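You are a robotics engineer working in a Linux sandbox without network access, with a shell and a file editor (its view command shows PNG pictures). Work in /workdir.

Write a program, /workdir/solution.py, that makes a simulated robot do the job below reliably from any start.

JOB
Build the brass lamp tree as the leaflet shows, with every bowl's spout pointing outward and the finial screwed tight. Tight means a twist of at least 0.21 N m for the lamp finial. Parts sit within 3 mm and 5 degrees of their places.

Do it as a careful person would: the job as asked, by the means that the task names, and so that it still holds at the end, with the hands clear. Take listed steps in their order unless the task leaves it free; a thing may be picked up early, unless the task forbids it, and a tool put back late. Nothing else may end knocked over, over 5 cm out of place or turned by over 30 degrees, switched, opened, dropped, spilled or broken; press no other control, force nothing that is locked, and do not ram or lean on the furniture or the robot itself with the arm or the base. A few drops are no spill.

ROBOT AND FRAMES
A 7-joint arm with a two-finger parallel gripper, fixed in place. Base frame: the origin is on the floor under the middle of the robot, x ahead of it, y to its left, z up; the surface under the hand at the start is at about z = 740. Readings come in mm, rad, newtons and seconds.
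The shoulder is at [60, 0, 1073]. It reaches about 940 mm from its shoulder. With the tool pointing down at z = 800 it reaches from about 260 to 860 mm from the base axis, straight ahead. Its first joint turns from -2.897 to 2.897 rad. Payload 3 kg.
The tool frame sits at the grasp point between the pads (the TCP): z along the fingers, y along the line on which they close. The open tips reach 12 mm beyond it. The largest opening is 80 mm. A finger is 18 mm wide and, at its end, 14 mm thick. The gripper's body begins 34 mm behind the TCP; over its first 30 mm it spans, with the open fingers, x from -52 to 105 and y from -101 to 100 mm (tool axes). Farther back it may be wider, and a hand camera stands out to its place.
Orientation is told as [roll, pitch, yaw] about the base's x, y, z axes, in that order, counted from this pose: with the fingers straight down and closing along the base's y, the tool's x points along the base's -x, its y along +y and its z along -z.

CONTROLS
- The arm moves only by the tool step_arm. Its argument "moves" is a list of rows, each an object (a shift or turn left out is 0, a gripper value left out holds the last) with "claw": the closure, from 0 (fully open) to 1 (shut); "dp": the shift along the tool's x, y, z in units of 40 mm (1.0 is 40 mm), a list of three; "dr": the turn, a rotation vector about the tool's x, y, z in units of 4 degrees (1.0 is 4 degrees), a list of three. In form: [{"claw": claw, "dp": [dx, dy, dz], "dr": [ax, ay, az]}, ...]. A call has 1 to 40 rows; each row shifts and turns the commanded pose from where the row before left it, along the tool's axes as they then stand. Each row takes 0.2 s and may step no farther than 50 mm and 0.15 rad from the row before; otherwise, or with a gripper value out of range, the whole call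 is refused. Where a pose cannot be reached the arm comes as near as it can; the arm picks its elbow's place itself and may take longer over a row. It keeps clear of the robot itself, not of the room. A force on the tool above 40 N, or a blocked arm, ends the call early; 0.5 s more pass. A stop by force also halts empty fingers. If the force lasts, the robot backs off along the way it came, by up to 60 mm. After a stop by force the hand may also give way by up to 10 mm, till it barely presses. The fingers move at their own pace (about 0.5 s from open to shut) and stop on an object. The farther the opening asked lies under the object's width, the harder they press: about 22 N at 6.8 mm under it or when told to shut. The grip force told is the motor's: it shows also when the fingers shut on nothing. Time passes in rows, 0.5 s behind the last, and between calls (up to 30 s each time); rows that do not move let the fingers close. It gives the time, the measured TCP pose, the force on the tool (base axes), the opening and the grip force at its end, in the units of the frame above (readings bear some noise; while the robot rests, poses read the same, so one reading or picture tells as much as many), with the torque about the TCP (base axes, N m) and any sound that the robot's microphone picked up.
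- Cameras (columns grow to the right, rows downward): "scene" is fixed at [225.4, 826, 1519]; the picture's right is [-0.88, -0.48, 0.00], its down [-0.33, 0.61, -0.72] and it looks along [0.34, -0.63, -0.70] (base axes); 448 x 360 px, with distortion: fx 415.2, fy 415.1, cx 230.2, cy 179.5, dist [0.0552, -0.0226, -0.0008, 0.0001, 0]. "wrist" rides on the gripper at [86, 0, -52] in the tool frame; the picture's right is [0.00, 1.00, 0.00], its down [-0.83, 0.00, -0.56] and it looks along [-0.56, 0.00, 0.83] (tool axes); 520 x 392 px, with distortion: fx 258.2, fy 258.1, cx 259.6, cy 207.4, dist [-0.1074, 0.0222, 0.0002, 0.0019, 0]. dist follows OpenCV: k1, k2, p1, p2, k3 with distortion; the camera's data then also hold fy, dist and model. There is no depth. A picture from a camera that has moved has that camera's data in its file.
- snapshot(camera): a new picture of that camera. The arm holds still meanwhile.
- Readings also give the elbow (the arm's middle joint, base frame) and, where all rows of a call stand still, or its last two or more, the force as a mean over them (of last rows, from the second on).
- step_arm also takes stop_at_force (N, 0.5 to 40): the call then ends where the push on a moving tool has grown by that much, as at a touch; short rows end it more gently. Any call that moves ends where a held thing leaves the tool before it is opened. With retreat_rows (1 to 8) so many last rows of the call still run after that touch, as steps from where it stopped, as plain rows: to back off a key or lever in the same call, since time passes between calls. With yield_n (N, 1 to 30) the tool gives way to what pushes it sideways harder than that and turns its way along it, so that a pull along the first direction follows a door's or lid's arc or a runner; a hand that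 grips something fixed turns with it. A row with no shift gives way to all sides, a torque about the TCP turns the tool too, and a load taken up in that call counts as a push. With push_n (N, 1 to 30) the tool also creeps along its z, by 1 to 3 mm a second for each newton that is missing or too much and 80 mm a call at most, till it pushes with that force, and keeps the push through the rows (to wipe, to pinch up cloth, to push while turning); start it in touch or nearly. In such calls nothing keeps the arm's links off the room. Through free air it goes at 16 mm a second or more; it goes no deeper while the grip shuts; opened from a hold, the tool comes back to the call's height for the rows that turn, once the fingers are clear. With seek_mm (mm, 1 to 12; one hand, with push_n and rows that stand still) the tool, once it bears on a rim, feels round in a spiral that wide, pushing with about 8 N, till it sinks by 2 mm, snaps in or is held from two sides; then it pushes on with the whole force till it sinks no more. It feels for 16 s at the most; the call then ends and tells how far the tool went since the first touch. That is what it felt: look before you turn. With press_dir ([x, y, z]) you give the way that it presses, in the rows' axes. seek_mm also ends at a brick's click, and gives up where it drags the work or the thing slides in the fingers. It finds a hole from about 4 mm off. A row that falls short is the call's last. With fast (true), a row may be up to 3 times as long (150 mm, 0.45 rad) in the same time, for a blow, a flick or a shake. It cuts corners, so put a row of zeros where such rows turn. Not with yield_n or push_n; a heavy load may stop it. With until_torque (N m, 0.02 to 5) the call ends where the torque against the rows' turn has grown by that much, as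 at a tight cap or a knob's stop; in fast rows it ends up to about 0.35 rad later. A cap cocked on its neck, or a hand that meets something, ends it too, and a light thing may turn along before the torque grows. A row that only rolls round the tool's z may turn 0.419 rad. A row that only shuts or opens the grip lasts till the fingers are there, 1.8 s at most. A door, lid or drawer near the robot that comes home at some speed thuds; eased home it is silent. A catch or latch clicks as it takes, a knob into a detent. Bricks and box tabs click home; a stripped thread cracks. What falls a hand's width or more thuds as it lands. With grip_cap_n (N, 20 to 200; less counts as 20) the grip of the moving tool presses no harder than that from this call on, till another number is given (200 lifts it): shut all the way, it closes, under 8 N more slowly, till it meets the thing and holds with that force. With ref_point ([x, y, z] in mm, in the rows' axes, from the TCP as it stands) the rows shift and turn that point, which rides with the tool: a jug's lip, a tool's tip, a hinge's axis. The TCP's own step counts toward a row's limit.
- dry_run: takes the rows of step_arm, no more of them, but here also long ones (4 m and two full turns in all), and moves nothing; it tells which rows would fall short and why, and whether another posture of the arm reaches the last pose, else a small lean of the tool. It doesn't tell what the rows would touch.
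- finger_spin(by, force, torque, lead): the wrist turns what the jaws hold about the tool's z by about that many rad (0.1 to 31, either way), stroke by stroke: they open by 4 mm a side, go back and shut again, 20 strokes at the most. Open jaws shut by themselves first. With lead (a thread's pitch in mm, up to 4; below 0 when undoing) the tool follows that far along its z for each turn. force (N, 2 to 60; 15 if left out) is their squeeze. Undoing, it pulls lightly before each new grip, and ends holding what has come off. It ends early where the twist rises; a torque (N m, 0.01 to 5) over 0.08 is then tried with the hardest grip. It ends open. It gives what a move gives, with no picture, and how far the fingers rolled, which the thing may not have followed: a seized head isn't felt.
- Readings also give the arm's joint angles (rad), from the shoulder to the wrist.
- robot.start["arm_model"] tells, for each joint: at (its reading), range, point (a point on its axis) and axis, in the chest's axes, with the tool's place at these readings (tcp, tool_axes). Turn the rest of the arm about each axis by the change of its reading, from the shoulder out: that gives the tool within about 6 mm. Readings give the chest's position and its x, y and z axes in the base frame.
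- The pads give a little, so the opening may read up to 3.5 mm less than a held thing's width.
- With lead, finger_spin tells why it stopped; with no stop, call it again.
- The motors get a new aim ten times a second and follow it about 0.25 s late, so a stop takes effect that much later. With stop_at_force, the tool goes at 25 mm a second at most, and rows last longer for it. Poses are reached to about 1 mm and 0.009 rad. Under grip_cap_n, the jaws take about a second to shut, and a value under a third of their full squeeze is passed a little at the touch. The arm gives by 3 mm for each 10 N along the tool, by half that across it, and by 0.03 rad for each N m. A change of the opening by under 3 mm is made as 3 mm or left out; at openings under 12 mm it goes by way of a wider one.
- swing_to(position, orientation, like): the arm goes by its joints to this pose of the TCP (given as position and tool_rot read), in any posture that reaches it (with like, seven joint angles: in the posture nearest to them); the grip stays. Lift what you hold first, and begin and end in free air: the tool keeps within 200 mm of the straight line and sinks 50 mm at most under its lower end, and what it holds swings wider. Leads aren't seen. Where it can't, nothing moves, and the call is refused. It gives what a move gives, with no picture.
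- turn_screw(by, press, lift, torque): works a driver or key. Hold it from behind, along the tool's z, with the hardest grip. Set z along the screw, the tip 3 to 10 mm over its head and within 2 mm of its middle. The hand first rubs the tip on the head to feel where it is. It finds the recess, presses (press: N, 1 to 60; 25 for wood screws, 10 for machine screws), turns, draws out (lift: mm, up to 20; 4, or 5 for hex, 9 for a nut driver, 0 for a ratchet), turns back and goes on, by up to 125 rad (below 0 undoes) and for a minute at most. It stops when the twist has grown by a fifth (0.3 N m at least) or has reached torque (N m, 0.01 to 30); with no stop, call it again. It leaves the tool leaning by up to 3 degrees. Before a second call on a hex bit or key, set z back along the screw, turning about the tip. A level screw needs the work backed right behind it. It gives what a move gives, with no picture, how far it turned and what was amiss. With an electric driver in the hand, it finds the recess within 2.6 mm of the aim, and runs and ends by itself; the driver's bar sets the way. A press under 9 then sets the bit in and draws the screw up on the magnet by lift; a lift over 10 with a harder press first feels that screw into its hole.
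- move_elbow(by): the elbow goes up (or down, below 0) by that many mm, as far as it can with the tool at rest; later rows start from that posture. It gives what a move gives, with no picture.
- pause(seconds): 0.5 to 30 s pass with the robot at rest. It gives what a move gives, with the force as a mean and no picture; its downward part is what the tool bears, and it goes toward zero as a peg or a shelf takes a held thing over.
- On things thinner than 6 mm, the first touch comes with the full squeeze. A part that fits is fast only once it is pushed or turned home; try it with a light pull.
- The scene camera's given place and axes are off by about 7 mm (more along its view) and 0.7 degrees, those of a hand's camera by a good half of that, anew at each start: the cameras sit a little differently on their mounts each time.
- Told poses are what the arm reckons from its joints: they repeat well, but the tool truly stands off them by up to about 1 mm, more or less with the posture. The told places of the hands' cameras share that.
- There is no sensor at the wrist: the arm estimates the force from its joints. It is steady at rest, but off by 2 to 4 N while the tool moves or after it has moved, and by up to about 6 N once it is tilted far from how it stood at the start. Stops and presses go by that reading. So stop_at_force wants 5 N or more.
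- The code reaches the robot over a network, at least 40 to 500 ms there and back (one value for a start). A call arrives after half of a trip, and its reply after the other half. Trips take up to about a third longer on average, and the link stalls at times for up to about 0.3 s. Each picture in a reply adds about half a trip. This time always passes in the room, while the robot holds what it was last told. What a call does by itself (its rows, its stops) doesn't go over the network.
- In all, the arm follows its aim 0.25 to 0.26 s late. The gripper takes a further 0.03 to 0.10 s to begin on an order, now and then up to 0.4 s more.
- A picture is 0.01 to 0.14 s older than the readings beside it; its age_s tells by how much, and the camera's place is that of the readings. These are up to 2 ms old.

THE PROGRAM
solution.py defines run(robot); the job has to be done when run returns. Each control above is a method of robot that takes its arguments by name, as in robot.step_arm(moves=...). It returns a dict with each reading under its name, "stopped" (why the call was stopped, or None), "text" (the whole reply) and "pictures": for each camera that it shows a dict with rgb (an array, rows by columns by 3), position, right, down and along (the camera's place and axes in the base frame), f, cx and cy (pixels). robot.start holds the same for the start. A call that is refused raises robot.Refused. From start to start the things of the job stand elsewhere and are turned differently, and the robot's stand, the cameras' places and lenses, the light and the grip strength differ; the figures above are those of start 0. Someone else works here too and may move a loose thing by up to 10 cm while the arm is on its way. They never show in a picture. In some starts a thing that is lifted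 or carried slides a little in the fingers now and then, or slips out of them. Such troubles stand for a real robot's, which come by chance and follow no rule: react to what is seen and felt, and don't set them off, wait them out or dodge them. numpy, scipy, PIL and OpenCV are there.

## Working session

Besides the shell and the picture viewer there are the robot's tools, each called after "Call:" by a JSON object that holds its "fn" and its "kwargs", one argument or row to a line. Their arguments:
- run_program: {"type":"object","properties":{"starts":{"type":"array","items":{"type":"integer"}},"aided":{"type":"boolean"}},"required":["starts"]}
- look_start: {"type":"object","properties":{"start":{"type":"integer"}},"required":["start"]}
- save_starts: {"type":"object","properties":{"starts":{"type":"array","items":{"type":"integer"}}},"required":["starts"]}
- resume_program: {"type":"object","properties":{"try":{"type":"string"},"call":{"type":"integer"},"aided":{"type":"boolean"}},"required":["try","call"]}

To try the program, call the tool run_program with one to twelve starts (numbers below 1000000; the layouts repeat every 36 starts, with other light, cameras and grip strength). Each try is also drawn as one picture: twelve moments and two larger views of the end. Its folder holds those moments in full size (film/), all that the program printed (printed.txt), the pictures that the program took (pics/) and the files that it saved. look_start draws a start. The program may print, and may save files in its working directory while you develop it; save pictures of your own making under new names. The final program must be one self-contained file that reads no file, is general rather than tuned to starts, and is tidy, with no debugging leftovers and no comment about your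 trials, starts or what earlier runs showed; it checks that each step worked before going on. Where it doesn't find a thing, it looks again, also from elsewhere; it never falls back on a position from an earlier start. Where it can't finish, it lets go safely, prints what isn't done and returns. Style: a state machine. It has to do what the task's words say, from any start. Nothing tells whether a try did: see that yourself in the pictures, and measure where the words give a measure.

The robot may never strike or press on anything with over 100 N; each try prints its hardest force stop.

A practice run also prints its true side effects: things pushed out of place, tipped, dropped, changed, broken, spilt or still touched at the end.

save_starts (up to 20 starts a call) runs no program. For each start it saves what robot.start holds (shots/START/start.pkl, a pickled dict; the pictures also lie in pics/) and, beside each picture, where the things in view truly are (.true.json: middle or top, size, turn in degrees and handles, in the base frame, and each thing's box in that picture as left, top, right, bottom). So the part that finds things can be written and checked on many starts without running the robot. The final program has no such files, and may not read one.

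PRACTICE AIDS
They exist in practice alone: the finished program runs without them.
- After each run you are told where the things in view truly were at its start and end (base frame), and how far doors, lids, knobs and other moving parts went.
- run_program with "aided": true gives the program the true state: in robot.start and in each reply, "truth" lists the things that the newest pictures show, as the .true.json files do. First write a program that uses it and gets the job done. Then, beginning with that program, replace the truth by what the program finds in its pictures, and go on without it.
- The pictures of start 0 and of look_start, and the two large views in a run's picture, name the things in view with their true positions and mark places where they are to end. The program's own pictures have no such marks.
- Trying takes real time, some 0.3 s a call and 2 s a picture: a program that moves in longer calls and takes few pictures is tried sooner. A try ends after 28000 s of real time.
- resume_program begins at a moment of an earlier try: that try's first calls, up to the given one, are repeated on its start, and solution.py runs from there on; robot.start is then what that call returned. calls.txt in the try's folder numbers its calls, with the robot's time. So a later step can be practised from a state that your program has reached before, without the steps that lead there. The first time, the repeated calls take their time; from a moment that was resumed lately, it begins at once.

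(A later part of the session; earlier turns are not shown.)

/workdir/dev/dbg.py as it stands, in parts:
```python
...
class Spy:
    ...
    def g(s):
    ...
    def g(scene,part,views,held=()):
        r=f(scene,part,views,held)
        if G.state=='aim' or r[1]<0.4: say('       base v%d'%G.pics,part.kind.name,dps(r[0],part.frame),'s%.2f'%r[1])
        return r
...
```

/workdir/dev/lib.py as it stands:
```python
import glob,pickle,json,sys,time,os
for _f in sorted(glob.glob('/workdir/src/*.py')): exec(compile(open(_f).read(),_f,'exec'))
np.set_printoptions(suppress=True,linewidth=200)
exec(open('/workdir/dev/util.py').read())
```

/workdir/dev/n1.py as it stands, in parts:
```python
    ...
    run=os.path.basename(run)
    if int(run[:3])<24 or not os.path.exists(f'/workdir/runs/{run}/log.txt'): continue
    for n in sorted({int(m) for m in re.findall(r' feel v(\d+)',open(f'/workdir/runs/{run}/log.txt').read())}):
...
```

Call:
{"fn": "run_program", "kwargs": {
  "starts": [216,217,218,220,221,225,228,229,241,243,247,249],
  "aided": false
}}

```text
start 216: the program ran to its end; ended at 1271 s after 586 calls; force stops 0; side effects: none; picture: runs/032_start216/film.png
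truly, at the start (base frame, mm): lamp tree foot middle [732.0, 121.0, 842.0], turned 177.0 degrees; brass lamp bowl middle [518.0, 385.0, 753.0], turned -92.0 degrees; brass lamp bowl middle [511.0, 282.0, 753.0], turned -94.0 degrees; brass lamp bowl middle [471.0, 473.0, 753.0], turned 165.0 degrees; brass lamp bowl middle [611.0, 305.0, 759.0], turned -69.0 degrees; copper lamp bowl middle [496.0, -24.0, 753.0], turned 115.0 degrees; copper lamp bowl middle [551.0, -221.0, 748.0], turned -24.0 degrees; copper lamp bowl middle [470.0, -135.0, 753.0], turned -39.0 degrees; copper lamp bowl middle [465.0, -313.0, 753.0], turned -121.0 degrees; wide lamp cross middle [758.0, 349.0, 769.0], turned 3.0 degrees; lamp stem middle [848.0, -3.0, 765.0], turned 83.0 degrees; narrow lamp cross middle [833.0, -263.0, 768.0], turned 117.0 degrees; lamp finial middle [710.0, 1.0, 754.0], turned 40.0 degrees
truly, at the end (base frame, mm): lamp tree foot middle [732.0, 121.0, 842.0], turned 177.0 degrees; brass lamp bowl middle [640.0, 127.0, 845.0], turned -95.0 degrees; brass lamp bowl middle [727.0, 29.0, 845.0], turned -4.0 degrees; brass lamp bowl middle [824.0, 115.0, 845.0], turned 86.0 degrees; brass lamp bowl middle [737.0, 213.0, 845.0], turned 177.0 degrees; copper lamp bowl middle [779.0, 164.0, 921.0], turned 133.0 degrees; copper lamp bowl middle [690.0, 169.0, 921.0], turned -140.0 degrees; copper lamp bowl middle [774.0, 74.0, 921.0], turned 41.0 degrees; copper lamp bowl middle [685.0, 79.0, 921.0], turned -47.0 degrees; wide lamp cross middle [732.0, 121.0, 843.0], turned -3.0 degrees; lamp stem middle [732.0, 122.0, 881.0], turned 89.0 degrees; narrow lamp cross middle [732.0, 121.0, 918.0], turned -48.0 degrees; lamp finial middle [732.0, 121.0, 956.0], turned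 -84.0 degrees
The lamp tree is built, and its finial is tight.
clock 1270 {'survey': 2, 'examine': 15, 'pick': 13, 'adjust': 0, 'recover': 1}

start 217: the program ran to its end; ended at 1929 s after 840 calls; force stops 0; side effects: none; picture: runs/032_start217/film.png
truly, at the start (base frame, mm): lamp tree foot middle [614.0, 33.0, 842.0], turned 84.0 degrees; brass lamp bowl middle [465.0, 521.0, 749.0], turned 159.0 degrees; brass lamp bowl middle [519.0, 329.0, 759.0], turned 85.0 degrees; brass lamp bowl middle [396.0, 375.0, 753.0], turned 145.0 degrees; brass lamp bowl middle [456.0, 242.0, 754.0], turned 83.0 degrees; copper lamp bowl middle [475.0, -77.0, 749.0], turned -165.0 degrees; copper lamp bowl middle [345.0, -327.0, 753.0], turned -114.0 degrees; copper lamp bowl middle [321.0, -163.0, 753.0], turned -151.0 degrees; copper lamp bowl middle [535.0, -394.0, 751.0], turned 111.0 degrees; wide lamp cross middle [715.0, 413.0, 769.0], turned -2.0 degrees; lamp stem middle [763.0, -55.0, 756.0], turned -37.0 degrees; narrow lamp cross middle [755.0, -307.0, 766.0], turned -64.0 degrees; lamp finial middle [652.0, -47.0, 752.0], turned -51.0 degrees; brass bowl board middle [605.0, 365.0, 748.0], turned -90.0 degrees
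truly, at the end (base frame, mm): lamp tree foot middle [614.0, 32.0, 842.0], turned 83.0 degrees; brass lamp bowl middle [626.0, 124.0, 845.0], turned 173.0 degrees; brass lamp bowl middle [523.0, 45.0, 845.0], turned -98.0 degrees; brass lamp bowl middle [601.0, -59.0, 845.0], turned -8.0 degrees; brass lamp bowl middle [705.0, 20.0, 845.0], turned 82.0 degrees; copper lamp bowl middle [564.0, -6.0, 921.0], turned -53.0 degrees; copper lamp bowl middle [576.0, 83.0, 921.0], turned -142.0 degrees; copper lamp bowl middle [664.0, 70.0, 921.0], turned 128.0 degrees; copper lamp bowl middle [653.0, -18.0, 921.0], turned 38.0 degrees; wide lamp cross middle [614.0, 33.0, 843.0], turned -98.0 degrees; lamp stem middle [614.0, 33.0, 881.0], turned -6.0 degrees; narrow lamp cross middle [614.0, 32.0, 918.0], turned 127.0 degrees; lamp finial middle [614.0, 32.0, 956.0], turned -65.0 degrees
The lamp tree is built, and its finial is tight.
clock 1929 {'survey': 4, 'examine': 23, 'pick': 19, 'adjust': 2, 'recover': 3}

start 218: the program ran to its end; ended at 1851 s after 835 calls; force stops 0; side effects: none; picture: runs/032_start218/film.png
truly, at the start (base frame, mm): lamp tree foot middle [580.0, -423.0, 842.0], turned 45.0 degrees; brass lamp bowl middle [684.0, -43.0, 753.0], turned 167.0 degrees; brass lamp bowl middle [574.0, -106.0, 753.0], turned 130.0 degrees; brass lamp bowl middle [603.0, 26.0, 753.0], turned -121.0 degrees; brass lamp bowl middle [648.0, -216.0, 759.0], turned -114.0 degrees; copper lamp bowl middle [406.0, -440.0, 750.0], turned -165.0 degrees; copper lamp bowl middle [205.0, -676.0, 752.0], turned 41.0 degrees; copper lamp bowl middle [342.0, -403.0, 753.0], turned -108.0 degrees; copper lamp bowl middle [246.0, -470.0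, 753.0], turned -79.0 degrees; wide lamp cross middle [813.0, -255.0, 769.0], turned -90.0 degrees; lamp stem middle [466.0, -558.0, 781.0], turned 74.0 degrees; narrow lamp cross middle [399.0, -728.0, 768.0], turned -119.0 degrees; lamp finial middle [495.0, -641.0, 782.0], turned 43.0 degrees
truly, at the end (base frame, mm): lamp tree foot middle [580.0, -423.0, 842.0], turned 44.0 degrees; brass lamp bowl middle [515.0, -487.0, 845.0], turned -45.0 degrees; brass lamp bowl middle [645.0, -488.0, 845.0], turned 44.0 degrees; brass lamp bowl middle [516.0, -357.0, 845.0], turned -136.0 degrees; brass lamp bowl middle [646.0, -358.0, 845.0], turned 135.0 degrees; copper lamp bowl middle [517.0, -421.0, 921.0], turned -93.0 degrees; copper lamp bowl middle [643.0, -424.0, 921.0], turned 89.0 degrees; copper lamp bowl middle [579.0, -486.0, 921.0], turned -3.0 degrees; copper lamp bowl middle [581.0, -359.0, 921.0], turned 180.0 degrees; wide lamp cross middle [580.0, -423.0, 843.0], turned 134.0 degrees; lamp stem middle [580.0, -423.0, 881.0], turned -16.0 degrees; narrow lamp cross middle [580.0, -423.0, 918.0], turned -91.0 degrees; lamp finial middle [580.0, -423.0, 956.0], turned -160.0 degrees
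The lamp tree is built, and its finial is tight.
clock 1851 {'survey': 5, 'examine': 21, 'pick': 14, 'adjust': 1, 'recover': 4}

start 220: the program ran to its end; ended at 1654 s after 740 calls; force stops 0; side effects: none; picture: runs/032_start220/film.png
truly, at the start (base frame, mm): lamp tree foot middle [694.0, 56.0, 842.0], turned 172.0 degrees; brass lamp bowl middle [611.0, 402.0, 759.0], turned -104.0 degrees; brass lamp bowl middle [551.0, 235.0, 749.0], turned -103.0 degrees; brass lamp bowl middle [468.0, 390.0, 753.0], turned -21.0 degrees; brass lamp bowl middle [439.0, 489.0, 753.0], turned 154.0 degrees; copper lamp bowl middle [609.0, -74.0, 753.0], turned 167.0 degrees; copper lamp bowl middle [572.0, -362.0, 751.0], turned 22.0 degrees; copper lamp bowl middle [505.0, -214.0, 753.0], turned -49.0 degrees; copper lamp bowl middle [633.0, -288.0, 759.0], turned 89.0 degrees; wide lamp cross middle [755.0, 345.0, 769.0], turned -45.0 degrees; lamp stem middle [761.0, -146.0, 781.0], turned -147.0 degrees; narrow lamp cross middle [781.0, -387.0, 767.0], turned 112.0 degrees; lamp finial middle [845.0, 125.0, 754.0], turned 3.0 degrees
truly, at the end (base frame, mm): lamp tree foot middle [674.0, 136.0, 842.0], turned 170.0 degrees; brass lamp bowl middle [689.0, 227.0, 845.0], turned 173.0 degrees; brass lamp bowl middle [583.0, 152.0, 845.0], turned -97.0 degrees; brass lamp bowl middle [659.0, 46.0, 845.0], turned -9.0 degrees; brass lamp bowl middle [765.0, 121.0, 845.0], turned 81.0 degrees; copper lamp bowl middle [726.0, 172.0, 921.0], turned 127.0 degrees; copper lamp bowl middle [710.0, 84.0, 921.0], turned 36.0 degrees; copper lamp bowl middle [638.0, 188.0, 921.0], turned -145.0 degrees; copper lamp bowl middle [622.0,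 100.0, 921.0], turned -55.0 degrees; wide lamp cross middle [674.0, 136.0, 843.0], turned 80.0 degrees; lamp stem middle [674.0, 137.0, 881.0], turned -153.0 degrees; narrow lamp cross middle [674.0, 136.0, 918.0], turned -55.0 degrees; lamp finial middle [674.0, 136.0, 956.0], turned -56.0 degrees
The lamp tree is built, and its finial is tight.
clock 1653 {'survey': 3, 'examine': 15, 'pick': 17, 'adjust': 2, 'recover': 2}

start 221: the program ran to its end; ended at 1465 s after 609 calls; force stops 0; side effects: none; picture: runs/032_start221/film.png
truly, at the start (base frame, mm): lamp tree foot middle [631.0, -347.0, 842.0], turned 42.0 degrees; brass lamp bowl middle [858.0, -77.0, 759.0], turned -149.0 degrees; brass lamp bowl middle [664.0, -132.0, 753.0], turned 63.0 degrees; brass lamp bowl middle [736.0, 70.0, 753.0], turned -32.0 degrees; brass lamp bowl middle [796.0, 25.0, 753.0], turned -81.0 degrees; copper lamp bowl middle [441.0, -364.0, 753.0], turned 2.0 degrees; copper lamp bowl middle [319.0, -384.0, 753.0], turned -137.0 degrees; copper lamp bowl middle [279.0, -428.0, 753.0], turned 52.0 degrees; copper lamp bowl middle [260.0, -516.0, 753.0], turned 73.0 degrees; wide lamp cross middle [919.0, -219.0, 769.0], turned -90.0 degrees; lamp stem middle [618.0, -580.0, 781.0], turned -18.0 degrees; narrow lamp cross middle [482.0, -704.0, 768.0], turned -45.0 degrees; lamp finial middle [576.0, -452.0, 752.0], turned 55.0 degrees; copper bowl board middle [474.0, -594.0, 748.0], turned -135.0 degrees
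truly, at the end (base frame, mm): lamp tree foot middle [631.0, -347.0, 842.0], turned 42.0 degrees; brass lamp bowl middle [700.0, -286.0, 845.0], turned 132.0 degrees; brass lamp bowl middle [692.0, -416.0, 845.0], turned 41.0 degrees; brass lamp bowl middle [563.0, -408.0, 845.0], turned -48.0 degrees; brass lamp bowl middle [571.0, -278.0, 845.0], turned -139.0 degrees; copper lamp bowl middle [634.0, -284.0, 921.0], turned 178.0 degrees; copper lamp bowl middle [628.0, -410.0, 921.0], turned -3.0 degrees; copper lamp bowl middle [568.0, -343.0, 921.0], turned -93.0 degrees; copper lamp bowl middle [694.0, -350.0, 921.0], turned 88.0 degrees; wide lamp cross middle [631.0, -347.0, 843.0], turned 131.0 degrees; lamp stem middle [631.0, -347.0, 881.0], turned 56.0 degrees; narrow lamp cross middle [631.0, -347.0, 918.0], turned 177.0 degrees; lamp finial middle [631.0, -347.0, 956.0], turned 142.0 degrees
The lamp tree is built, and its finial is tight.
clock 1464 {'survey': 1, 'examine': 17, 'pick': 15, 'adjust': 1, 'recover': 0}

start 225: the program ran to its end; ended at 1151 s after 499 calls; force stops 0; side effects: none; picture: runs/032_start225/film.png
truly, at the start (base frame, mm): lamp tree foot middle [569.0, 81.0, 842.0], turned -175.0 degrees; brass lamp bowl middle [511.0, 402.0, 759.0], turned -104.0 degrees; brass lamp bowl middle [519.0, 329.0, 759.0], turned 85.0 degrees; brass lamp bowl middle [467.0, 525.0, 753.0], turned 102.0 degrees; brass lamp bowl middle [364.0, 265.0, 753.0], turned -67.0 degrees; copper lamp bowl middle [375.0, -138.0, 753.0], turned -143.0 degrees; copper lamp bowl middle [381.0, -308.0, 753.0], turned 163.0 degrees; copper lamp bowl middle [504.0, -394.0, 753.0], turned 62.0 degrees; copper lamp bowl middle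 [518.0, -271.0, 759.0], turned 85.0 degrees; wide lamp cross middle [706.0, 417.0, 769.0], turned 25.0 degrees; lamp stem middle [678.0, -47.0, 765.0], turned -120.0 degrees; narrow lamp cross middle [684.0, -256.0, 768.0], turned -94.0 degrees; lamp finial middle [749.0, 165.0, 754.0], turned 0.0 degrees; copper bowl board middle [605.0, -235.0, 748.0], turned -90.0 degrees
truly, at the end (base frame, mm): lamp tree foot middle [569.0, 81.0, 842.0], turned -175.0 degrees; brass lamp bowl middle [564.0, 172.0, 845.0], turned -176.0 degrees; brass lamp bowl middle [662.0, 86.0, 845.0], turned 95.0 degrees; brass lamp bowl middle [575.0, -11.0, 845.0], turned 3.0 degrees; brass lamp bowl middle [478.0, 75.0, 845.0], turned -87.0 degrees; copper lamp bowl middle [610.0, 129.0, 921.0], turned 141.0 degrees; copper lamp bowl middle [529.0, 33.0, 921.0], turned -41.0 degrees; copper lamp bowl middle [521.0, 122.0, 921.0], turned -131.0 degrees; copper lamp bowl middle [618.0, 40.0, 921.0], turned 50.0 degrees; wide lamp cross middle [570.0, 80.0, 843.0], turned -177.0 degrees; lamp stem middle [569.0, 80.0, 881.0], turned -40.0 degrees; narrow lamp cross middle [569.0, 81.0, 918.0], turned -40.0 degrees; lamp finial middle [569.0, 81.0, 956.0], turned -19.0 degrees
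The lamp tree is built, and its finial is tight.
clock 1150 {'survey': 1, 'examine': 13, 'pick': 12, 'adjust': 0, 'recover': 0}

start 228: the program ran to its end; ended at 2157 s after 829 calls; force stops 0; side effects: none; picture: runs/032_start228/film.png
truly, at the start (base frame, mm): lamp tree foot middle [604.0, 94.0, 842.0], turned 101.0 degrees; brass lamp bowl middle [566.0, 427.0, 759.0], turned -104.0 degrees; brass lamp bowl middle [464.0, 495.0, 753.0], turned -56.0 degrees; brass lamp bowl middle [404.0, 372.0, 753.0], turned 104.0 degrees; brass lamp bowl middle [438.0, 278.0, 753.0], turned 118.0 degrees; copper lamp bowl middle [428.0, -138.0, 753.0], turned 86.0 degrees; copper lamp bowl middle [562.0, -344.0, 759.0], turned -69.0 degrees; copper lamp bowl middle [443.0, -220.0, 753.0], turned -10.0 degrees; copper lamp bowl middle [430.0, -265.0, 753.0], turned 168.0 degrees; wide lamp cross middle [738.0, 471.0, 769.0], turned -100.0 degrees; lamp stem middle [777.0, -70.0, 765.0], turned -53.0 degrees; narrow lamp cross middle [713.0, -347.0, 768.0], turned -74.0 degrees; lamp finial middle [638.0, -72.0, 754.0], turned -175.0 degrees; brass bowl board middle [660.0, 390.0, 748.0], turned -90.0 degrees
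truly, at the end (base frame, mm): lamp tree foot middle [604.0, 94.0, 842.0], turned 100.0 degrees; brass lamp bowl middle [589.0, 184.0, 845.0], turned -171.0 degrees; brass lamp bowl middle [514.0, 78.0, 845.0], turned -80.0 degrees; brass lamp bowl middle [695.0, 109.0, 845.0], turned 99.0 degrees; brass lamp bowl middle [620.0, 3.0, 845.0], turned 10.0 degrees; copper lamp bowl middle [656.0, 57.0, 921.0], turned 54.0 degrees; copper lamp bowl middle [568.0, 42.0, 921.0], turned -35.0 degrees; copper lamp bowl middle [553.0, 130.0, 921.0], turned -125.0 degrees; copper lamp bowl middle [641.0, 146.0, 921.0], turned 147.0 degrees; wide lamp cross middle [605.0, 94.0, 843.0], turned 10.0 degrees; lamp stem middle [604.0, 93.0, 881.0], turned 80.0 degrees; narrow lamp cross middle [604.0, 94.0, 918.0], turned -35.0 degrees; lamp finial middle [604.0, 94.0, 956.0], turned -11.0 degrees
The lamp tree is built, and its finial is tight.
clock 2157 {'survey': 3, 'examine': 25, 'pick': 18, 'adjust': 2, 'recover': 1}

start 229: the program ran to its end; ended at 1422 s after 607 calls; force stops 0; side effects: none; picture: runs/032_start229/film.png
truly, at the start (base frame, mm): lamp tree foot middle [608.0, 64.0, 842.0], turned 23.0 degrees; brass lamp bowl middle [519.0, 380.0, 759.0], turned -102.0 degrees; brass lamp bowl middle [444.0, 359.0, 753.0], turned -85.0 degrees; brass lamp bowl middle [355.0, 395.0, 753.0], turned 47.0 degrees; brass lamp bowl middle [524.0, 234.0, 759.0], turned -67.0 degrees; copper lamp bowl middle [408.0, -138.0, 753.0], turned 121.0 degrees; copper lamp bowl middle [350.0, -260.0, 753.0], turned 5.0 degrees; copper lamp bowl middle [536.0, -78.0, 753.0], turned -93.0 degrees; copper lamp bowl middle [284.0, -166.0, 753.0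], turned -160.0 degrees; wide lamp cross middle [708.0, 402.0, 769.0], turned -89.0 degrees; lamp stem middle [774.0, -144.0, 756.0], turned 92.0 degrees; narrow lamp cross middle [743.0, -287.0, 768.0], turned 100.0 degrees; lamp finial middle [593.0, -135.0, 768.0], turned -114.0 degrees; copper bowl board middle [605.0, -235.0, 748.0], turned -90.0 degrees
truly, at the end (base frame, mm): lamp tree foot middle [608.0, 63.0, 842.0], turned 22.0 degrees; brass lamp bowl middle [573.0, 149.0, 845.0], turned -158.0 degrees; brass lamp bowl middle [522.0, 29.0, 845.0], turned -69.0 degrees; brass lamp bowl middle [642.0, -22.0, 845.0], turned 22.0 degrees; brass lamp bowl middle [693.0, 98.0, 845.0], turned 110.0 degrees; copper lamp bowl middle [582.0, 6.0, 921.0], turned -23.0 degrees; copper lamp bowl middle [666.0, 38.0, 921.0], turned 66.0 degrees; copper lamp bowl middle [633.0, 121.0, 921.0], turned 157.0 degrees; copper lamp bowl middle [550.0, 89.0, 921.0], turned -115.0 degrees; wide lamp cross middle [608.0, 63.0, 843.0], turned 112.0 degrees; lamp stem middle [608.0, 63.0, 881.0], turned 101.0 degrees; narrow lamp cross middle [608.0, 63.0, 918.0], turned 66.0 degrees; lamp finial middle [608.0, 63.0, 956.0], turned -76.0 degrees; copper bowl board middle [605.0, -235.0, 748.0], turned -90.0 degrees
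The lamp tree is built, and its finial is tight.
clock 1422 {'survey': 1, 'examine': 17, 'pick': 15, 'adjust': 1, 'recover': 0}

start 241: the program ran to its end; ended at 1405 s after 686 calls; force stops 0; side effects: none; picture: runs/032_start241/film.png
truly, at the start (base frame, mm): lamp tree foot middle [605.0, -377.0, 842.0], turned 31.0 degrees; brass lamp bowl middle [719.0, -102.0, 753.0], turned -11.0 degrees; brass lamp bowl middle [629.0, -174.0, 753.0], turned -4.0 degrees; brass lamp bowl middle [681.0, -26.0, 753.0], turned 135.0 degrees; brass lamp bowl middle [719.0, -216.0, 759.0], turned -114.0 degrees; copper lamp bowl middle [504.0, -471.0, 749.0], turned 112.0 degrees; copper lamp bowl middle [285.0, -562.0, 753.0], turned 29.0 degrees; copper lamp bowl middle [328.0, -332.0, 753.0], turned -119.0 degrees; copper lamp bowl middle [407.0, -399.0, 753.0], turned -26.0 degrees; wide lamp cross middle [884.0, -255.0, 769.0], turned -90.0 degrees; lamp stem middle [676.0, -504.0, 756.0], turned -12.0 degrees; narrow lamp cross middle [397.0, -757.0, 768.0], turned -98.0 degrees; lamp finial middle [606.0, -484.0, 752.0], turned -94.0 degrees
truly, at the end (base frame, mm): lamp tree foot middle [605.0, -377.0, 842.0], turned 30.0 degrees; brass lamp bowl middle [559.0, -298.0, 845.0], turned -149.0 degrees; brass lamp bowl middle [526.0, -424.0, 845.0], turned -60.0 degrees; brass lamp bowl middle [684.0, -331.0, 845.0], turned 121.0 degrees; brass lamp bowl middle [651.0, -457.0, 845.0], turned 29.0 degrees; copper lamp bowl middle [589.0, -438.0, 921.0], turned -14.0 degrees; copper lamp bowl middle [666.0, -393.0, 921.0], turned 76.0 degrees; copper lamp bowl middle [544.0, -362.0, 921.0], turned -104.0 degrees; copper lamp bowl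 middle [620.0, -316.0, 921.0], turned 166.0 degrees; wide lamp cross middle [605.0, -377.0, 843.0], turned 30.0 degrees; lamp stem middle [605.0, -377.0, 881.0], turned -138.0 degrees; narrow lamp cross middle [605.0, -377.0, 918.0], turned 76.0 degrees; lamp finial middle [605.0, -377.0, 956.0], turned -102.0 degrees
The lamp tree is built, and its finial is tight.
clock 1405 {'survey': 2, 'examine': 17, 'pick': 16, 'adjust': 0, 'recover': 0}

start 243: the program ran to its end; ended at 1305 s after 578 calls; force stops 0; side effects: none; picture: runs/032_start243/film.png
truly, at the start (base frame, mm): lamp tree foot middle [630.0, 108.0, 842.0], turned 169.0 degrees; brass lamp bowl middle [561.0, 452.0, 759.0], turned -104.0 degrees; brass lamp bowl middle [382.0, 267.0, 753.0], turned 74.0 degrees; brass lamp bowl middle [394.0, 446.0, 753.0], turned 15.0 degrees; brass lamp bowl middle [457.0, 301.0, 753.0], turned -172.0 degrees; copper lamp bowl middle [562.0, -77.0, 759.0], turned -82.0 degrees; copper lamp bowl middle [462.0, -284.0, 753.0], turned 4.0 degrees; copper lamp bowl middle [429.0, -52.0, 753.0], turned -72.0 degrees; copper lamp bowl middle [354.0, -152.0, 753.0], turned 142.0 degrees; wide lamp cross middle [705.0, 395.0, 769.0], turned -45.0 degrees; lamp stem middle [677.0, -1.0, 756.0], turned 3.0 degrees; narrow lamp cross middle [786.0, -258.0, 768.0], turned 171.0 degrees; lamp finial middle [765.0, 30.0, 752.0], turned -76.0 degrees; copper bowl board middle [655.0, -185.0, 748.0], turned -90.0 degrees
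truly, at the end (base frame, mm): lamp tree foot middle [630.0, 108.0, 842.0], turned 169.0 degrees; brass lamp bowl middle [720.0, 90.0, 845.0], turned 79.0 degrees; brass lamp bowl middle [647.0, 198.0, 845.0], turned 170.0 degrees; brass lamp bowl middle [612.0, 18.0, 845.0], turned -12.0 degrees; brass lamp bowl middle [539.0, 126.0, 845.0], turned -100.0 degrees; copper lamp bowl middle [664.0, 55.0, 921.0], turned 34.0 degrees; copper lamp bowl middle [595.0, 161.0, 921.0], turned -146.0 degrees; copper lamp bowl middle [577.0, 74.0, 921.0], turned -58.0 degrees; copper lamp bowl middle [683.0, 143.0, 921.0], turned 123.0 degrees; wide lamp cross middle [630.0, 108.0, 843.0], turned 79.0 degrees; lamp stem middle [629.0, 108.0, 881.0], turned 158.0 degrees; narrow lamp cross middle [630.0, 108.0, 918.0], turned -57.0 degrees; lamp finial middle [630.0, 108.0, 956.0], turned -44.0 degrees
The lamp tree is built, and its finial is tight.
clock 1305 {'survey': 1, 'examine': 15, 'pick': 14, 'adjust': 0, 'recover': 0}

start 247: the program ran to its end; ended at 1224 s after 576 calls; force stops 0; side effects: none; picture: runs/032_start247/film.png
truly, at the start (base frame, mm): lamp tree foot middle [671.0, 178.0, 842.0], turned -50.0 degrees; brass lamp bowl middle [341.0, 531.0, 753.0], turned -101.0 degrees; brass lamp bowl middle [476.0, 391.0, 753.0], turned 81.0 degrees; brass lamp bowl middle [397.0, 412.0, 753.0], turned -27.0 degrees; brass lamp bowl middle [473.0, 319.0, 753.0], turned -151.0 degrees; copper lamp bowl middle [557.0, 19.0, 751.0], turned 119.0 degrees; copper lamp bowl middle [482.0, -143.0, 753.0], turned 79.0 degrees; copper lamp bowl middle [502.0, -92.0, 748.0], turned -23.0 degrees; copper lamp bowl middle [411.0, 14.0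, 753.0], turned -48.0 degrees; wide lamp cross middle [705.0, 445.0, 769.0], turned -45.0 degrees; lamp stem middle [679.0, 35.0, 765.0], turned 111.0 degrees; narrow lamp cross middle [806.0, -173.0, 766.0], turned 168.0 degrees; lamp finial middle [753.0, -11.0, 770.0], turned -148.0 degrees; brass bowl board middle [655.0, 465.0, 748.0], turned -90.0 degrees
truly, at the end (base frame, mm): lamp tree foot middle [671.0, 178.0, 842.0], turned -51.0 degrees; brass lamp bowl middle [729.0, 107.0, 845.0], turned 40.0 degrees; brass lamp bowl middle [742.0, 237.0, 845.0], turned 129.0 degrees; brass lamp bowl middle [600.0, 120.0, 845.0], turned -51.0 degrees; brass lamp bowl middle [612.0, 249.0, 845.0], turned -139.0 degrees; copper lamp bowl middle [665.0, 115.0, 921.0], turned -6.0 degrees; copper lamp bowl middle [676.0, 241.0, 921.0], turned 175.0 degrees; copper lamp bowl middle [734.0, 172.0, 921.0], turned 86.0 degrees; copper lamp bowl middle [608.0, 184.0, 921.0], turned -96.0 degrees; wide lamp cross middle [671.0, 178.0, 843.0], turned 129.0 degrees; lamp stem middle [671.0, 178.0, 881.0], turned 40.0 degrees; narrow lamp cross middle [671.0, 178.0, 918.0], turned 175.0 degrees; lamp finial middle [671.0, 178.0, 956.0], turned -53.0 degrees
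The lamp tree is built, and its finial is tight.
clock 1224 {'survey': 1, 'examine': 13, 'pick': 15, 'adjust': 0, 'recover': 0}

start 249: the program ran to its end; ended at 1561 s after 641 calls; force stops 0; side effects: none; picture: runs/032_start249/film.png
truly, at the start (base frame, mm): lamp tree foot middle [632.0, 156.0, 842.0], turned -83.0 degrees; brass lamp bowl middle [439.0, 342.0, 753.0], turned 174.0 degrees; brass lamp bowl middle [619.0, 379.0, 759.0], turned 85.0 degrees; brass lamp bowl middle [611.0, 522.0, 759.0], turned -82.0 degrees; brass lamp bowl middle [442.0, 264.0, 753.0], turned 163.0 degrees; copper lamp bowl middle [414.0, -156.0, 753.0], turned -90.0 degrees; copper lamp bowl middle [578.0, -346.0, 749.0], turned -26.0 degrees; copper lamp bowl middle [514.0, -76.0, 753.0], turned 19.0 degrees; copper lamp bowl middle [430.0, -301.0, 753.0], turned -5.0 degrees; wide lamp cross middle [755.0, 395.0, 769.0], turned -45.0 degrees; lamp stem middle [709.0, -76.0, 781.0], turned -139.0 degrees; narrow lamp cross middle [829.0, -281.0, 768.0], turned 2.0 degrees; lamp finial middle [714.0, -19.0, 754.0], turned -175.0 degrees
truly, at the end (base frame, mm): lamp tree foot middle [718.0, 147.0, 842.0], turned -81.0 degrees; brass lamp bowl middle [706.0, 238.0, 845.0], turned -173.0 degrees; brass lamp bowl middle [628.0, 134.0, 845.0], turned -82.0 degrees; brass lamp bowl middle [732.0, 56.0, 845.0], turned 8.0 degrees; brass lamp bowl middle [810.0, 160.0, 845.0], turned 98.0 degrees; copper lamp bowl middle [668.0, 186.0, 921.0], turned -127.0 degrees; copper lamp bowl middle [769.0, 109.0, 921.0], turned 52.0 degrees; copper lamp bowl middle [757.0, 198.0, 921.0], turned 143.0 degrees; copper lamp bowl middle [680.0, 97.0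, 921.0], turned -36.0 degrees; wide lamp cross middle [719.0, 147.0, 843.0], turned -82.0 degrees; lamp stem middle [718.0, 148.0, 881.0], turned -132.0 degrees; narrow lamp cross middle [718.0, 148.0, 918.0], turned 53.0 degrees; lamp finial middle [718.0, 147.0, 956.0], turned -86.0 degrees
The lamp tree is built, and its finial is tight.
clock 1560 {'survey': 2, 'examine': 15, 'pick': 15, 'adjust': 1, 'recover': 1}
```

```bash
cd /workdir; ls runs/032_start216 | grep -v pkl; diff -rq src /tmp/src_032 && echo "src unchanged since run 032"; cat dev/m2.py; echo ----; grep -H "!!\|heard\|left the tool" runs/032_*/log.txt | grep -v click | sed 's#runs/032_start##; s#/log.txt##' | cut -c1-150
```

```text
calls.txt
film
film.png
log.txt
pics
printed.txt
solution.py
src unchanged since run 032
from lib import *
for run in sys.argv[1:]:
    out=[]; first=None
    for n in pics_of(run):
        d=pickle.load(open(f'/workdir/runs/{run}/v%03d.pkl'%n,'rb'))
        if d['state'] not in('screw','check_finial'): continue
        t={t['name']:t for t in d['truth']}
        f,ft=t.get('lamp finial'),[v for k,v in t.items() if 'foot' in k]
        if not f or not ft: continue
        rel=ft[0]['yaw']-f['yaw']
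        if first is None: first=rel
        s='%.0f@z%.0f(foot %.0f)'%(wrap(rel-first,360),f['centre'][2],ft[0]['yaw'])
        if not out or out[-1]!=s: out.append(s)
    print(run,*out)
----
216: 697 c354 pick !! Trouble('the copper bowl has turned in the fingers')
217: 462 c209 carry !! Trouble('there is no place for the stem')
217:     STOP step_arm c420 stopped in row 7: the held thing left the tool [1.7, 0.1, 0.4]
217: 879 c407 pick !! Trouble('the arm was stopped on its way')
217:     STOP step_arm c544 stopped in row 4: the held thing left the tool [1.0, 0.6, -0.3]
217:1127 c543 carry !! Trouble('the arm was stopped on its way')
218:     STOP step_arm c149 stopped in row 7: the held thing left the tool [-1.1, -0.1, 0.8]
218: 320 c136 pick !! Trouble('the arm was stopped on its way')
218:     STOP step_arm c278 stopped in row 5: the held thing left the tool [-0.2, 0.2, 0.2]
218: 577 c265 pick !! Trouble('the arm was stopped on its way')
218:     STOP step_arm c369 stopped in row 7: the held thing left the tool [-1.3, -1.6, 0.5]
218: 751 c356 pick !! Trouble('the arm was stopped on its way')
218:     STOP step_arm c605 stopped in row 3: the held thing left the tool [-0.2, -1.2, -1.2]
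218:1188 c592 pick !! Trouble('the arm was stopped on its way')
220:  45 c28 sight_foot !! Trouble('the foot is not where it was')
220: 781 c415 aim !! Trouble('the foot is not where it was')
228:     STOP step_arm c385 stopped in row 8: the held thing left the tool [1.1, -1.0, -1.5]
228: 911 c375 pick !! Trouble('the arm was stopped on its way')
249:  57 c28 sight_foot !! Trouble('the foot is not where it was')
```

```bash
cd /workdir; for s in 220 249; do echo "== $s"; grep -v "^ *\(rod\|lamp\|whole\|base\) " runs/032_start$s/log.txt | head -9 | cut -c1-150; done; echo; for d in runs/032_*; do echo "$d $(grep SPIN $d/log.txt | sed -E "s/.*'by': ([0-9.]+).*'torque': ([0-9.]+).*\} (.*) ([-0-9.]+) ([0-9]+) \[.*/\2:\3/" | sed -E 's/:None/:-/; s/:.*twist.*/:TW/' | tr '\n' ' ')"; done | cut -c1-220; grep -h SPIN runs/032_start216/log.txt | cut -c1-230
```

```text
== 220
   7 c0 calibrate v1-3 cpu0 
  29 c8 survey v4-10 cpu11 
  45 c28 sight_foot !! Trouble('the foot is not where it was')
  48 c33 recover v cpu0 
  71 c34 survey v13-19 cpu8 
 119 c55 sight_foot v20-27 cpu2 [674.1 136.5 740.3 y81.6 t0.0@0]
 135 c80 examine v28-30 cpu9 wide cross [754.6 345.0 756.8 y44.9 t0.0@133] s0.47
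 151 c89 examine v31-32 cpu6 narrow cross [781.5 -383.7 756.0 y21.1 t13.9@-88] s0.60
 162 c96 examine v33-34 cpu8 copper bowl [629.4 -287.4 746.3 y-1.9 t0.0@70] s0.54
== 249
   9 c0 calibrate v1-3 cpu0 
  39 c8 survey v4-10 cpu11 
  57 c28 sight_foot !! Trouble('the foot is not where it was')
  60 c33 recover v cpu0 
  89 c34 survey v13-19 cpu8 
 145 c55 sight_foot v20-27 cpu2 [718.6 147.7 739.4 y8.5 t0.0@0]
 155 c80 examine v28-29 cpu5 wide cross [754.3 395.7 755.1 y45.1 t0.0@156] s0.48
 171 c86 examine v30-31 cpu5 narrow cross [829.2 -280.3 755.4 y2.4 t0.0@175] s0.65
 197 c93 examine v32-34 cpu15 copper bowl [579.3 -333.9 741.5 y-137.8 t50.0@-84] s0.49

runs/032_start216 0.4:- 0.4:- 0.4:- 0.26:TW 0.4:- 0.4:- 
runs/032_start217 0.4:- 0.4:- 0.4:- 0.26:- 0.26:- 0.26:- 0.26:- 0.26:TW 0.4:- 0.4:- 
runs/032_start218 0.4:- 0.4:- 0.4:- 0.26:- 0.26:- 0.26:TW 0.4:- 0.4:- 
runs/032_start220 0.4:- 0.4:- 0.4:- 0.26:- 0.26:- 0.26:- 0.26:- 0.26:- 0.23:- 0.23:TW 0.4:- 0.4:- 
runs/032_start221 0.4:- 0.4:- 0.4:- 0.26:TW 0.4:- 0.4:- 
runs/032_start225 0.4:- 0.4:- 0.4:- 0.26:TW 0.4:- 0.4:- 
runs/032_start228 0.4:- 0.4:- 0.4:- 0.26:- 0.26:- 0.26:- 0.26:- 0.26:- 0.23:TW 0.4:- 0.4:- 
runs/032_start229 0.4:- 0.4:- 0.4:- 0.26:- 0.26:- 0.26:- 0.26:- 0.26:- 0.23:- 0.23:TW 0.4:- 0.4:- 
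runs/032_start241 0.4:- 0.4:- 0.4:- 0.26:TW 0.4:- 0.4:- 
runs/032_start243 0.4:- 0.4:- 0.4:- 0.26:- 0.26:- 0.26:- 0.26:- 0.26:- 0.23:TW 0.4:- 0.4:- 
runs/032_start247 0.4:- 0.4:- 0.4:- 0.26:TW 0.4:- 0.4:- 
runs/032_start249 0.4:- 0.4:- 0.4:- 0.26:- 0.26:- 0.26:- 0.26:- 0.26:TW 0.4:- 0.4:- 
     SPIN {'by': 13, 'force': 15, 'torque': 0.4, 'lead': 1.0} None 13.003 6 [732.7, 122.0, 954.4] 1105.7
     SPIN {'by': 13, 'force': 15, 'torque': 0.4, 'lead': 1.0} None 13.003 6 [732.1, 121.8, 953.2] 1156.0
     SPIN {'by': 11.693111843077517, 'force': 15, 'torque': 0.4, 'lead': 1.0} None 11.694 6 [732.3, 121.4, 951.7] 1205.4
     SPIN {'by': 1.5, 'force': 15, 'torque': 0.26, 'lead': 1.0} the twist at the wrist rose to the torque asked for 0.663 2 [731.8, 121.0, 952.0] 1219.2
     SPIN {'by': 1.5, 'force': 15, 'torque': 0.4, 'lead': 1.0} None 1.501 2 [731.3, 122.6, 952.1] 1227.7
     SPIN {'by': 1.5, 'force': 15, 'torque': 0.4, 'lead': 1.0} None 1.501 2 [733.1, 120.9, 952.4] 1243.1
```

View /workdir/runs/032_start249/film.png

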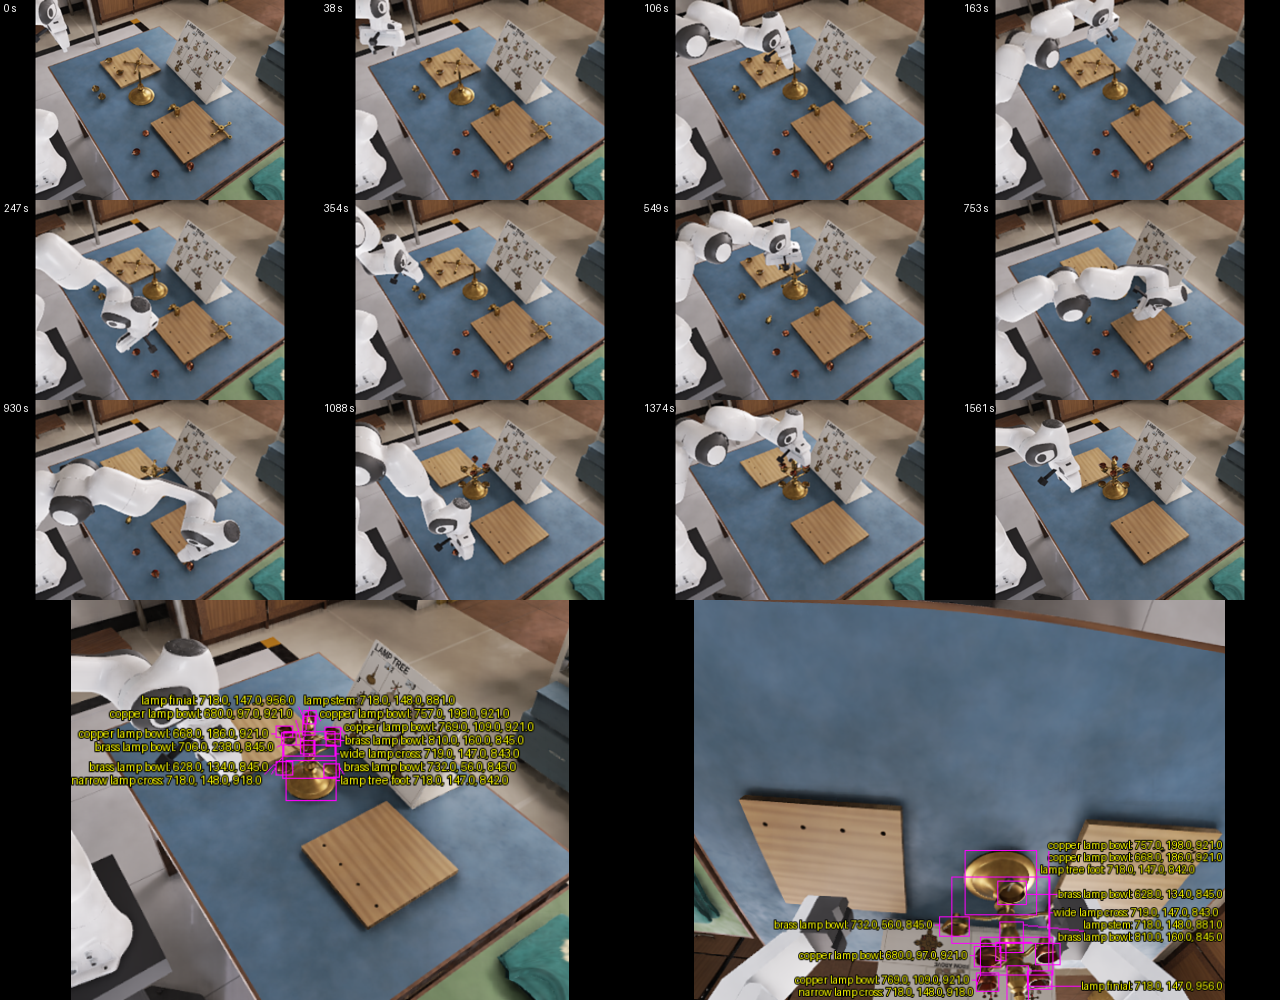

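```bash
cd /workdir; cat > dev/score.py <<'E'
# usage: score.py FILE ; lines: start | foot x y yaw | 4 brass x y z yaw | 4 copper | wide | stem | narrow | finial
import sys,numpy as np
w=lambda a,p=360:(a+p/2)%p-p/2
for line in open(sys.argv[1]):
    if not line.strip(): continue
    s,*g=[x.split() for x in line.split('|')]; g=[np.array(x,float) for x in g]
    fx,fy,fa=g[0]; P=[];A=[]
    for bowls,r,z,off in ((g[1],91.6,845,0),(g[2],63.2,921,45)):
        ks=set()
        for x,y,zz,a in bowls.reshape(4,4):
            k=round((np.degrees(np.arctan2(y-fy,x-fx))-fa-off)/90); ks.add(k%4); d=fa+off+90*k
            P.append(np.linalg.norm([x-fx-r*np.cos(np.radians(d)),y-fy-r*np.sin(np.radians(d)),zz-z])); A.append(abs(w(a-90-d)))
        assert len(ks)==4
    for (x,y,zz,a),z,off in zip(g[3:],(843,881,918,956),(0,None,45,None)):
        P.append(np.linalg.norm([x-fx,y-fy,zz-z]))
        if off is not None: A.append(abs(w(a-fa-off,90)))
    print(s[0],'worst %.1f mm, %.0f deg'%(max(P),max(A)),'OK' if max(P)<=3 and max(A)<=5 else 'OUT')
E
cat > dev/e032.txt <<'E'
216|732 121 177|640 127 845 -95 727 29 845 -4 824 115 845 86 737 213 845 177|779 164 921 133 690 169 921 -140 774 74 921 41 685 79 921 -47|732 121 843 -3|732 122 881 89|732 121 918 -48|732 121 956 -84
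217|614 32 83|626 124 845 173 523 45 845 -98 601 -59 845 -8 705 20 845 82|564 -6 921 -53 576 83 921 -142 664 70 921 128 653 -18 921 38|614 33 843 -98|614 33 881 -6|614 32 918 127|614 32 956 -65
218|580 -423 44|515 -487 845 -45 645 -488 845 44 516 -357 845 -136 646 -358 845 135|517 -421 921 -93 643 -424 921 89 579 -486 921 -3 581 -359 921 180|580 -423 843 134|580 -423 881 -16|580 -423 918 -91|580 -423 956 -160
220|674 136 170|689 227 845 173 583 152 845 -97 659 46 845 -9 765 121 845 81|726 172 921 127 710 84 921 36 638 188 921 -145 622 100 921 -55|674 136 843 80|674 137 881 -153|674 136 918 -55|674 136 956 -56
221|631 -347 42|700 -286 845 132 692 -416 845 41 563 -408 845 -48 571 -278 845 -139|634 -284 921 178 628 -410 921 -3 568 -343 921 -93 694 -350 921 88|631 -347 843 131|631 -347 881 56|631 -347 918 177|631 -347 956 142
225|569 81 -175|564 172 845 -176 662 86 845 95 575 -11 845 3 478 75 845 -87|610 129 921 141 529 33 921 -41 521 122 921 -131 618 40 921 50|570 80 843 -177|569 80 881 -40|569 81 918 -40|569 81 956 -19
228|604 94 100|589 184 845 -171 514 78 845 -80 695 109 845 99 620 3 845 10|656 57 921 54 568 42 921 -35 553 130 921 -125 641 146 921 147|605 94 843 10|604 93 881 80|604 94 918 -35|604 94 956 -11
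229|608 63 22|573 149 845 -158 522 29 845 -69 642 -22 845 22 693 98 845 110|582 6 921 -23 666 38 921 66 633 121 921 157 550 89 921 -115|608 63 843 112|608 63 881 101|608 63 918 66|608 63 956 -76
241|605 -377 30|559 -298 845 -149 526 -424 845 -60 684 -331 845 121 651 -457 845 29|589 -438 921 -14 666 -393 921 76 544 -362 921 -104 620 -316 921 166|605 -377 843 30|605 -377 881 -138|605 -377 918 76|605 -377 956 -102
243|630 108 169|720 90 845 79 647 198 845 170 612 18 845 -12 539 126 845 -100|664 55 921 34 595 161 921 -146 577 74 921 -58 683 143 921 123|630 108 843 79|629 108 881 158|630 108 918 -57|630 108 956 -44
247|671 178 -51|729 107 845 40 742 237 845 129 600 120 845 -51 612 249 845 -139|665 115 921 -6 676 241 921 175 734 172 921 86 608 184 921 -96|671 178 843 129|671 178 881 40|671 178 918 175|671 178 956 -53
249|718 147 -81|706 238 845 -173 628 134 845 -82 732 56 845 8 810 160 845 98|668 186 921 -127 769 109 921 52 757 198 921 143 680 97 921 -36|719 147 843 -82|718 148 881 -132|718 148 918 53|718 147 956 -86
E
python3 dev/score.py dev/e032.txt
```

```text
216 worst 1.3 mm, 2 deg OK
217 worst 1.8 mm, 1 deg OK
218 worst 1.6 mm, 2 deg OK
220 worst 1.2 mm, 3 deg OK
221 worst 1.6 mm, 1 deg OK
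225 worst 3.5 mm, 2 deg OUT
228 worst 1.2 mm, 2 deg OK
229 worst 1.8 mm, 2 deg OK
241 worst 1.4 mm, 1 deg OK
243 worst 1.5 mm, 2 deg OK
247 worst 1.6 mm, 2 deg OK
249 worst 2.4 mm, 2 deg OK
```

```bash
cd /workdir/dev; W=170 ./lg 032 220 735 900 | grep -v "^ *\(lamp\|whole\) "; echo ....; W=170 ./lg 032 217 400 560; echo ....; grep -H "lamp v" ../runs/032_start225/log.txt | tail -9 | sed 's/.*txt://'; grep -h "sight_foot v" ../runs/032_start{225,216,218}/log.txt; grep -H -c "STOP.*touch" ../runs/032_*/log.txt | sed 's/.*start//; s/.log.txt//' | tr '\n' ' '
```

```text
 746 c390 inspect v91-92 cpu2 
 746 c398 choose v cpu2 stem [761.3 -145.8 756.2 y3.1 t0.0@-124] cost 1.7 L50/0 w32 own 0.3 to lamp
 settle v93 stem d[-0.5 -0.3 -0.1] r[-0. 0. 0.8] s0.51
 feel v94 d[-0.4 0.4 0.3] r[-0.1 0.5 0. ] s0.58
 772 c398 pick v93-94 cpu1 w 31.6 F44
 778 c412 carry v cpu0 [674.1 136.5 856.3 y96.6 t0.0@0] L50/0 slide 0 cost 0.0
 feel v95 d[-0.1 -0. 0.2] r[-0. 0.2 -0.1] s0.49
 base v95 foot d[0. 0. 0.] r[0. 0. 0.] s0.00
 781 c415 aim !! Trouble('the foot is not where it was')
 STOP step_arm c421 stopped in row 23: touch [0.7, -0.5, -0.4]
 800 c417 recover v cpu0 
 855 c423 survey v96-106 cpu9 
 867 c461 examine v107-108 cpu1 stem [491.3 -41.9 740.2 y2.0 t0.0@105] s0.64
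 867 c468 examine v cpu1 -
 867 c468 choose v cpu0 
 879 c468 inspect v109-110 cpu3 
 879 c475 choose v cpu5 stem [491.3 -41.9 740.2 y2.0 t0.0@105] cost 1.5 L49/0 w32 own 0.3 to lamp
END clock 1653.9 real 2738 pics 157 calls 740
....
 400 c174 carry v cpu1 [322.1 453.9 754.5 y60.0 t90.0@60] L8/5 slide 0 cost 1.5
 feel v49 d[ 0.1 0.1 -0.2] r[-0.2 0. 0.1] s0.64
 400 c177 aim v49-49 cpu1 [322.1 453.9 754.5 y60.0 t90.0@60]
 406 c178 lower v cpu0 short 0.4 F [0.7, -1.4, 0.9]
 410 c180 release v cpu0 
 settle v50 finial d[ 3.2 -2.8 -0.1] r[ 0.2 -0.1 3.1] s0.34
 410 c182 check_table v50-50 cpu0 
 427 c183 examine v51-53 cpu2 finial [325.7 451.2 754.5 y59.0 t89.1@59] s0.64
 427 c194 examine v cpu0 -
 427 c194 choose v cpu8 stem [778.2 -34.1 756.2 y53.5 t90.1@-126] cost 9.6 L24/0 w36 own 2.8 to table
 settle v54 stem d[ 0. 0.3 -0.1] r[-0.3 0.2 0.1] s0.62
 feel v55 d[1.5 0.6 1.2] r[ 11.6 3.3 -22.2] s0.50
 462 c194 pick v54-55 cpu2 w 31.1 F30
 462 c209 carry !! Trouble('there is no place for the stem')
 STOP step_arm c215 stopped in row 24: touch [-1.1, 0.0, 0.9]
 494 c209 recover v cpu1 
 523 c217 survey v56-62 cpu8 
END clock 1929.3 real 3009 pics 181 calls 840
....
       lamp v101 finial True [-0.3  0.  -5.9] t0.2 y-0.2  s0.63
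       lamp v103 brass bowl True [0. 0. 0.] t0.0 y-0.1 x-1.0 s0.51
       lamp v103 brass bowl True [0. 0. 0.] t0.0 y1.4 x-1.0 s0.61
       lamp v103 brass bowl True [0. 0. 0.] t0.0 y-0.2 x-1.0 s0.50
       lamp v103 brass bowl True [0. 0. 0.] t0.0 y0.4 x-1.0 s0.63
       lamp v103 copper bowl True [0. 0. 0.] t0.0 y0.6 x1.0 s0.70
       lamp v103 copper bowl True [0. 0. 0.] t0.0 y0.2 x1.0 s0.50
       lamp v103 copper bowl True [0. 0. 0.] t0.0 y-2.0 x1.0 s0.47
       lamp v103 copper bowl True [0. 0. 0.] t0.0 y-1.0 x1.0 s0.64
  88 c28 sight_foot v11-18 cpu2 [569.4 80.8 739.4 y4.5 t0.0@0]
  81 c28 sight_foot v11-18 cpu3 [732.6 121.8 740.2 y87.3 t0.0@0]
  88 c28 sight_foot v11-18 cpu3 [580.6 -422.8 740.2 y44.8 t0.0@0]
 407 c172 sight_foot v52-59 cpu2 [580.7 -422.9 740.2 y45.2 t0.0@0]
216:2 217:1 218:5 220:6 221:0 225:3 228:2 229:0 241:1 243:0 247:1 249:1 
```

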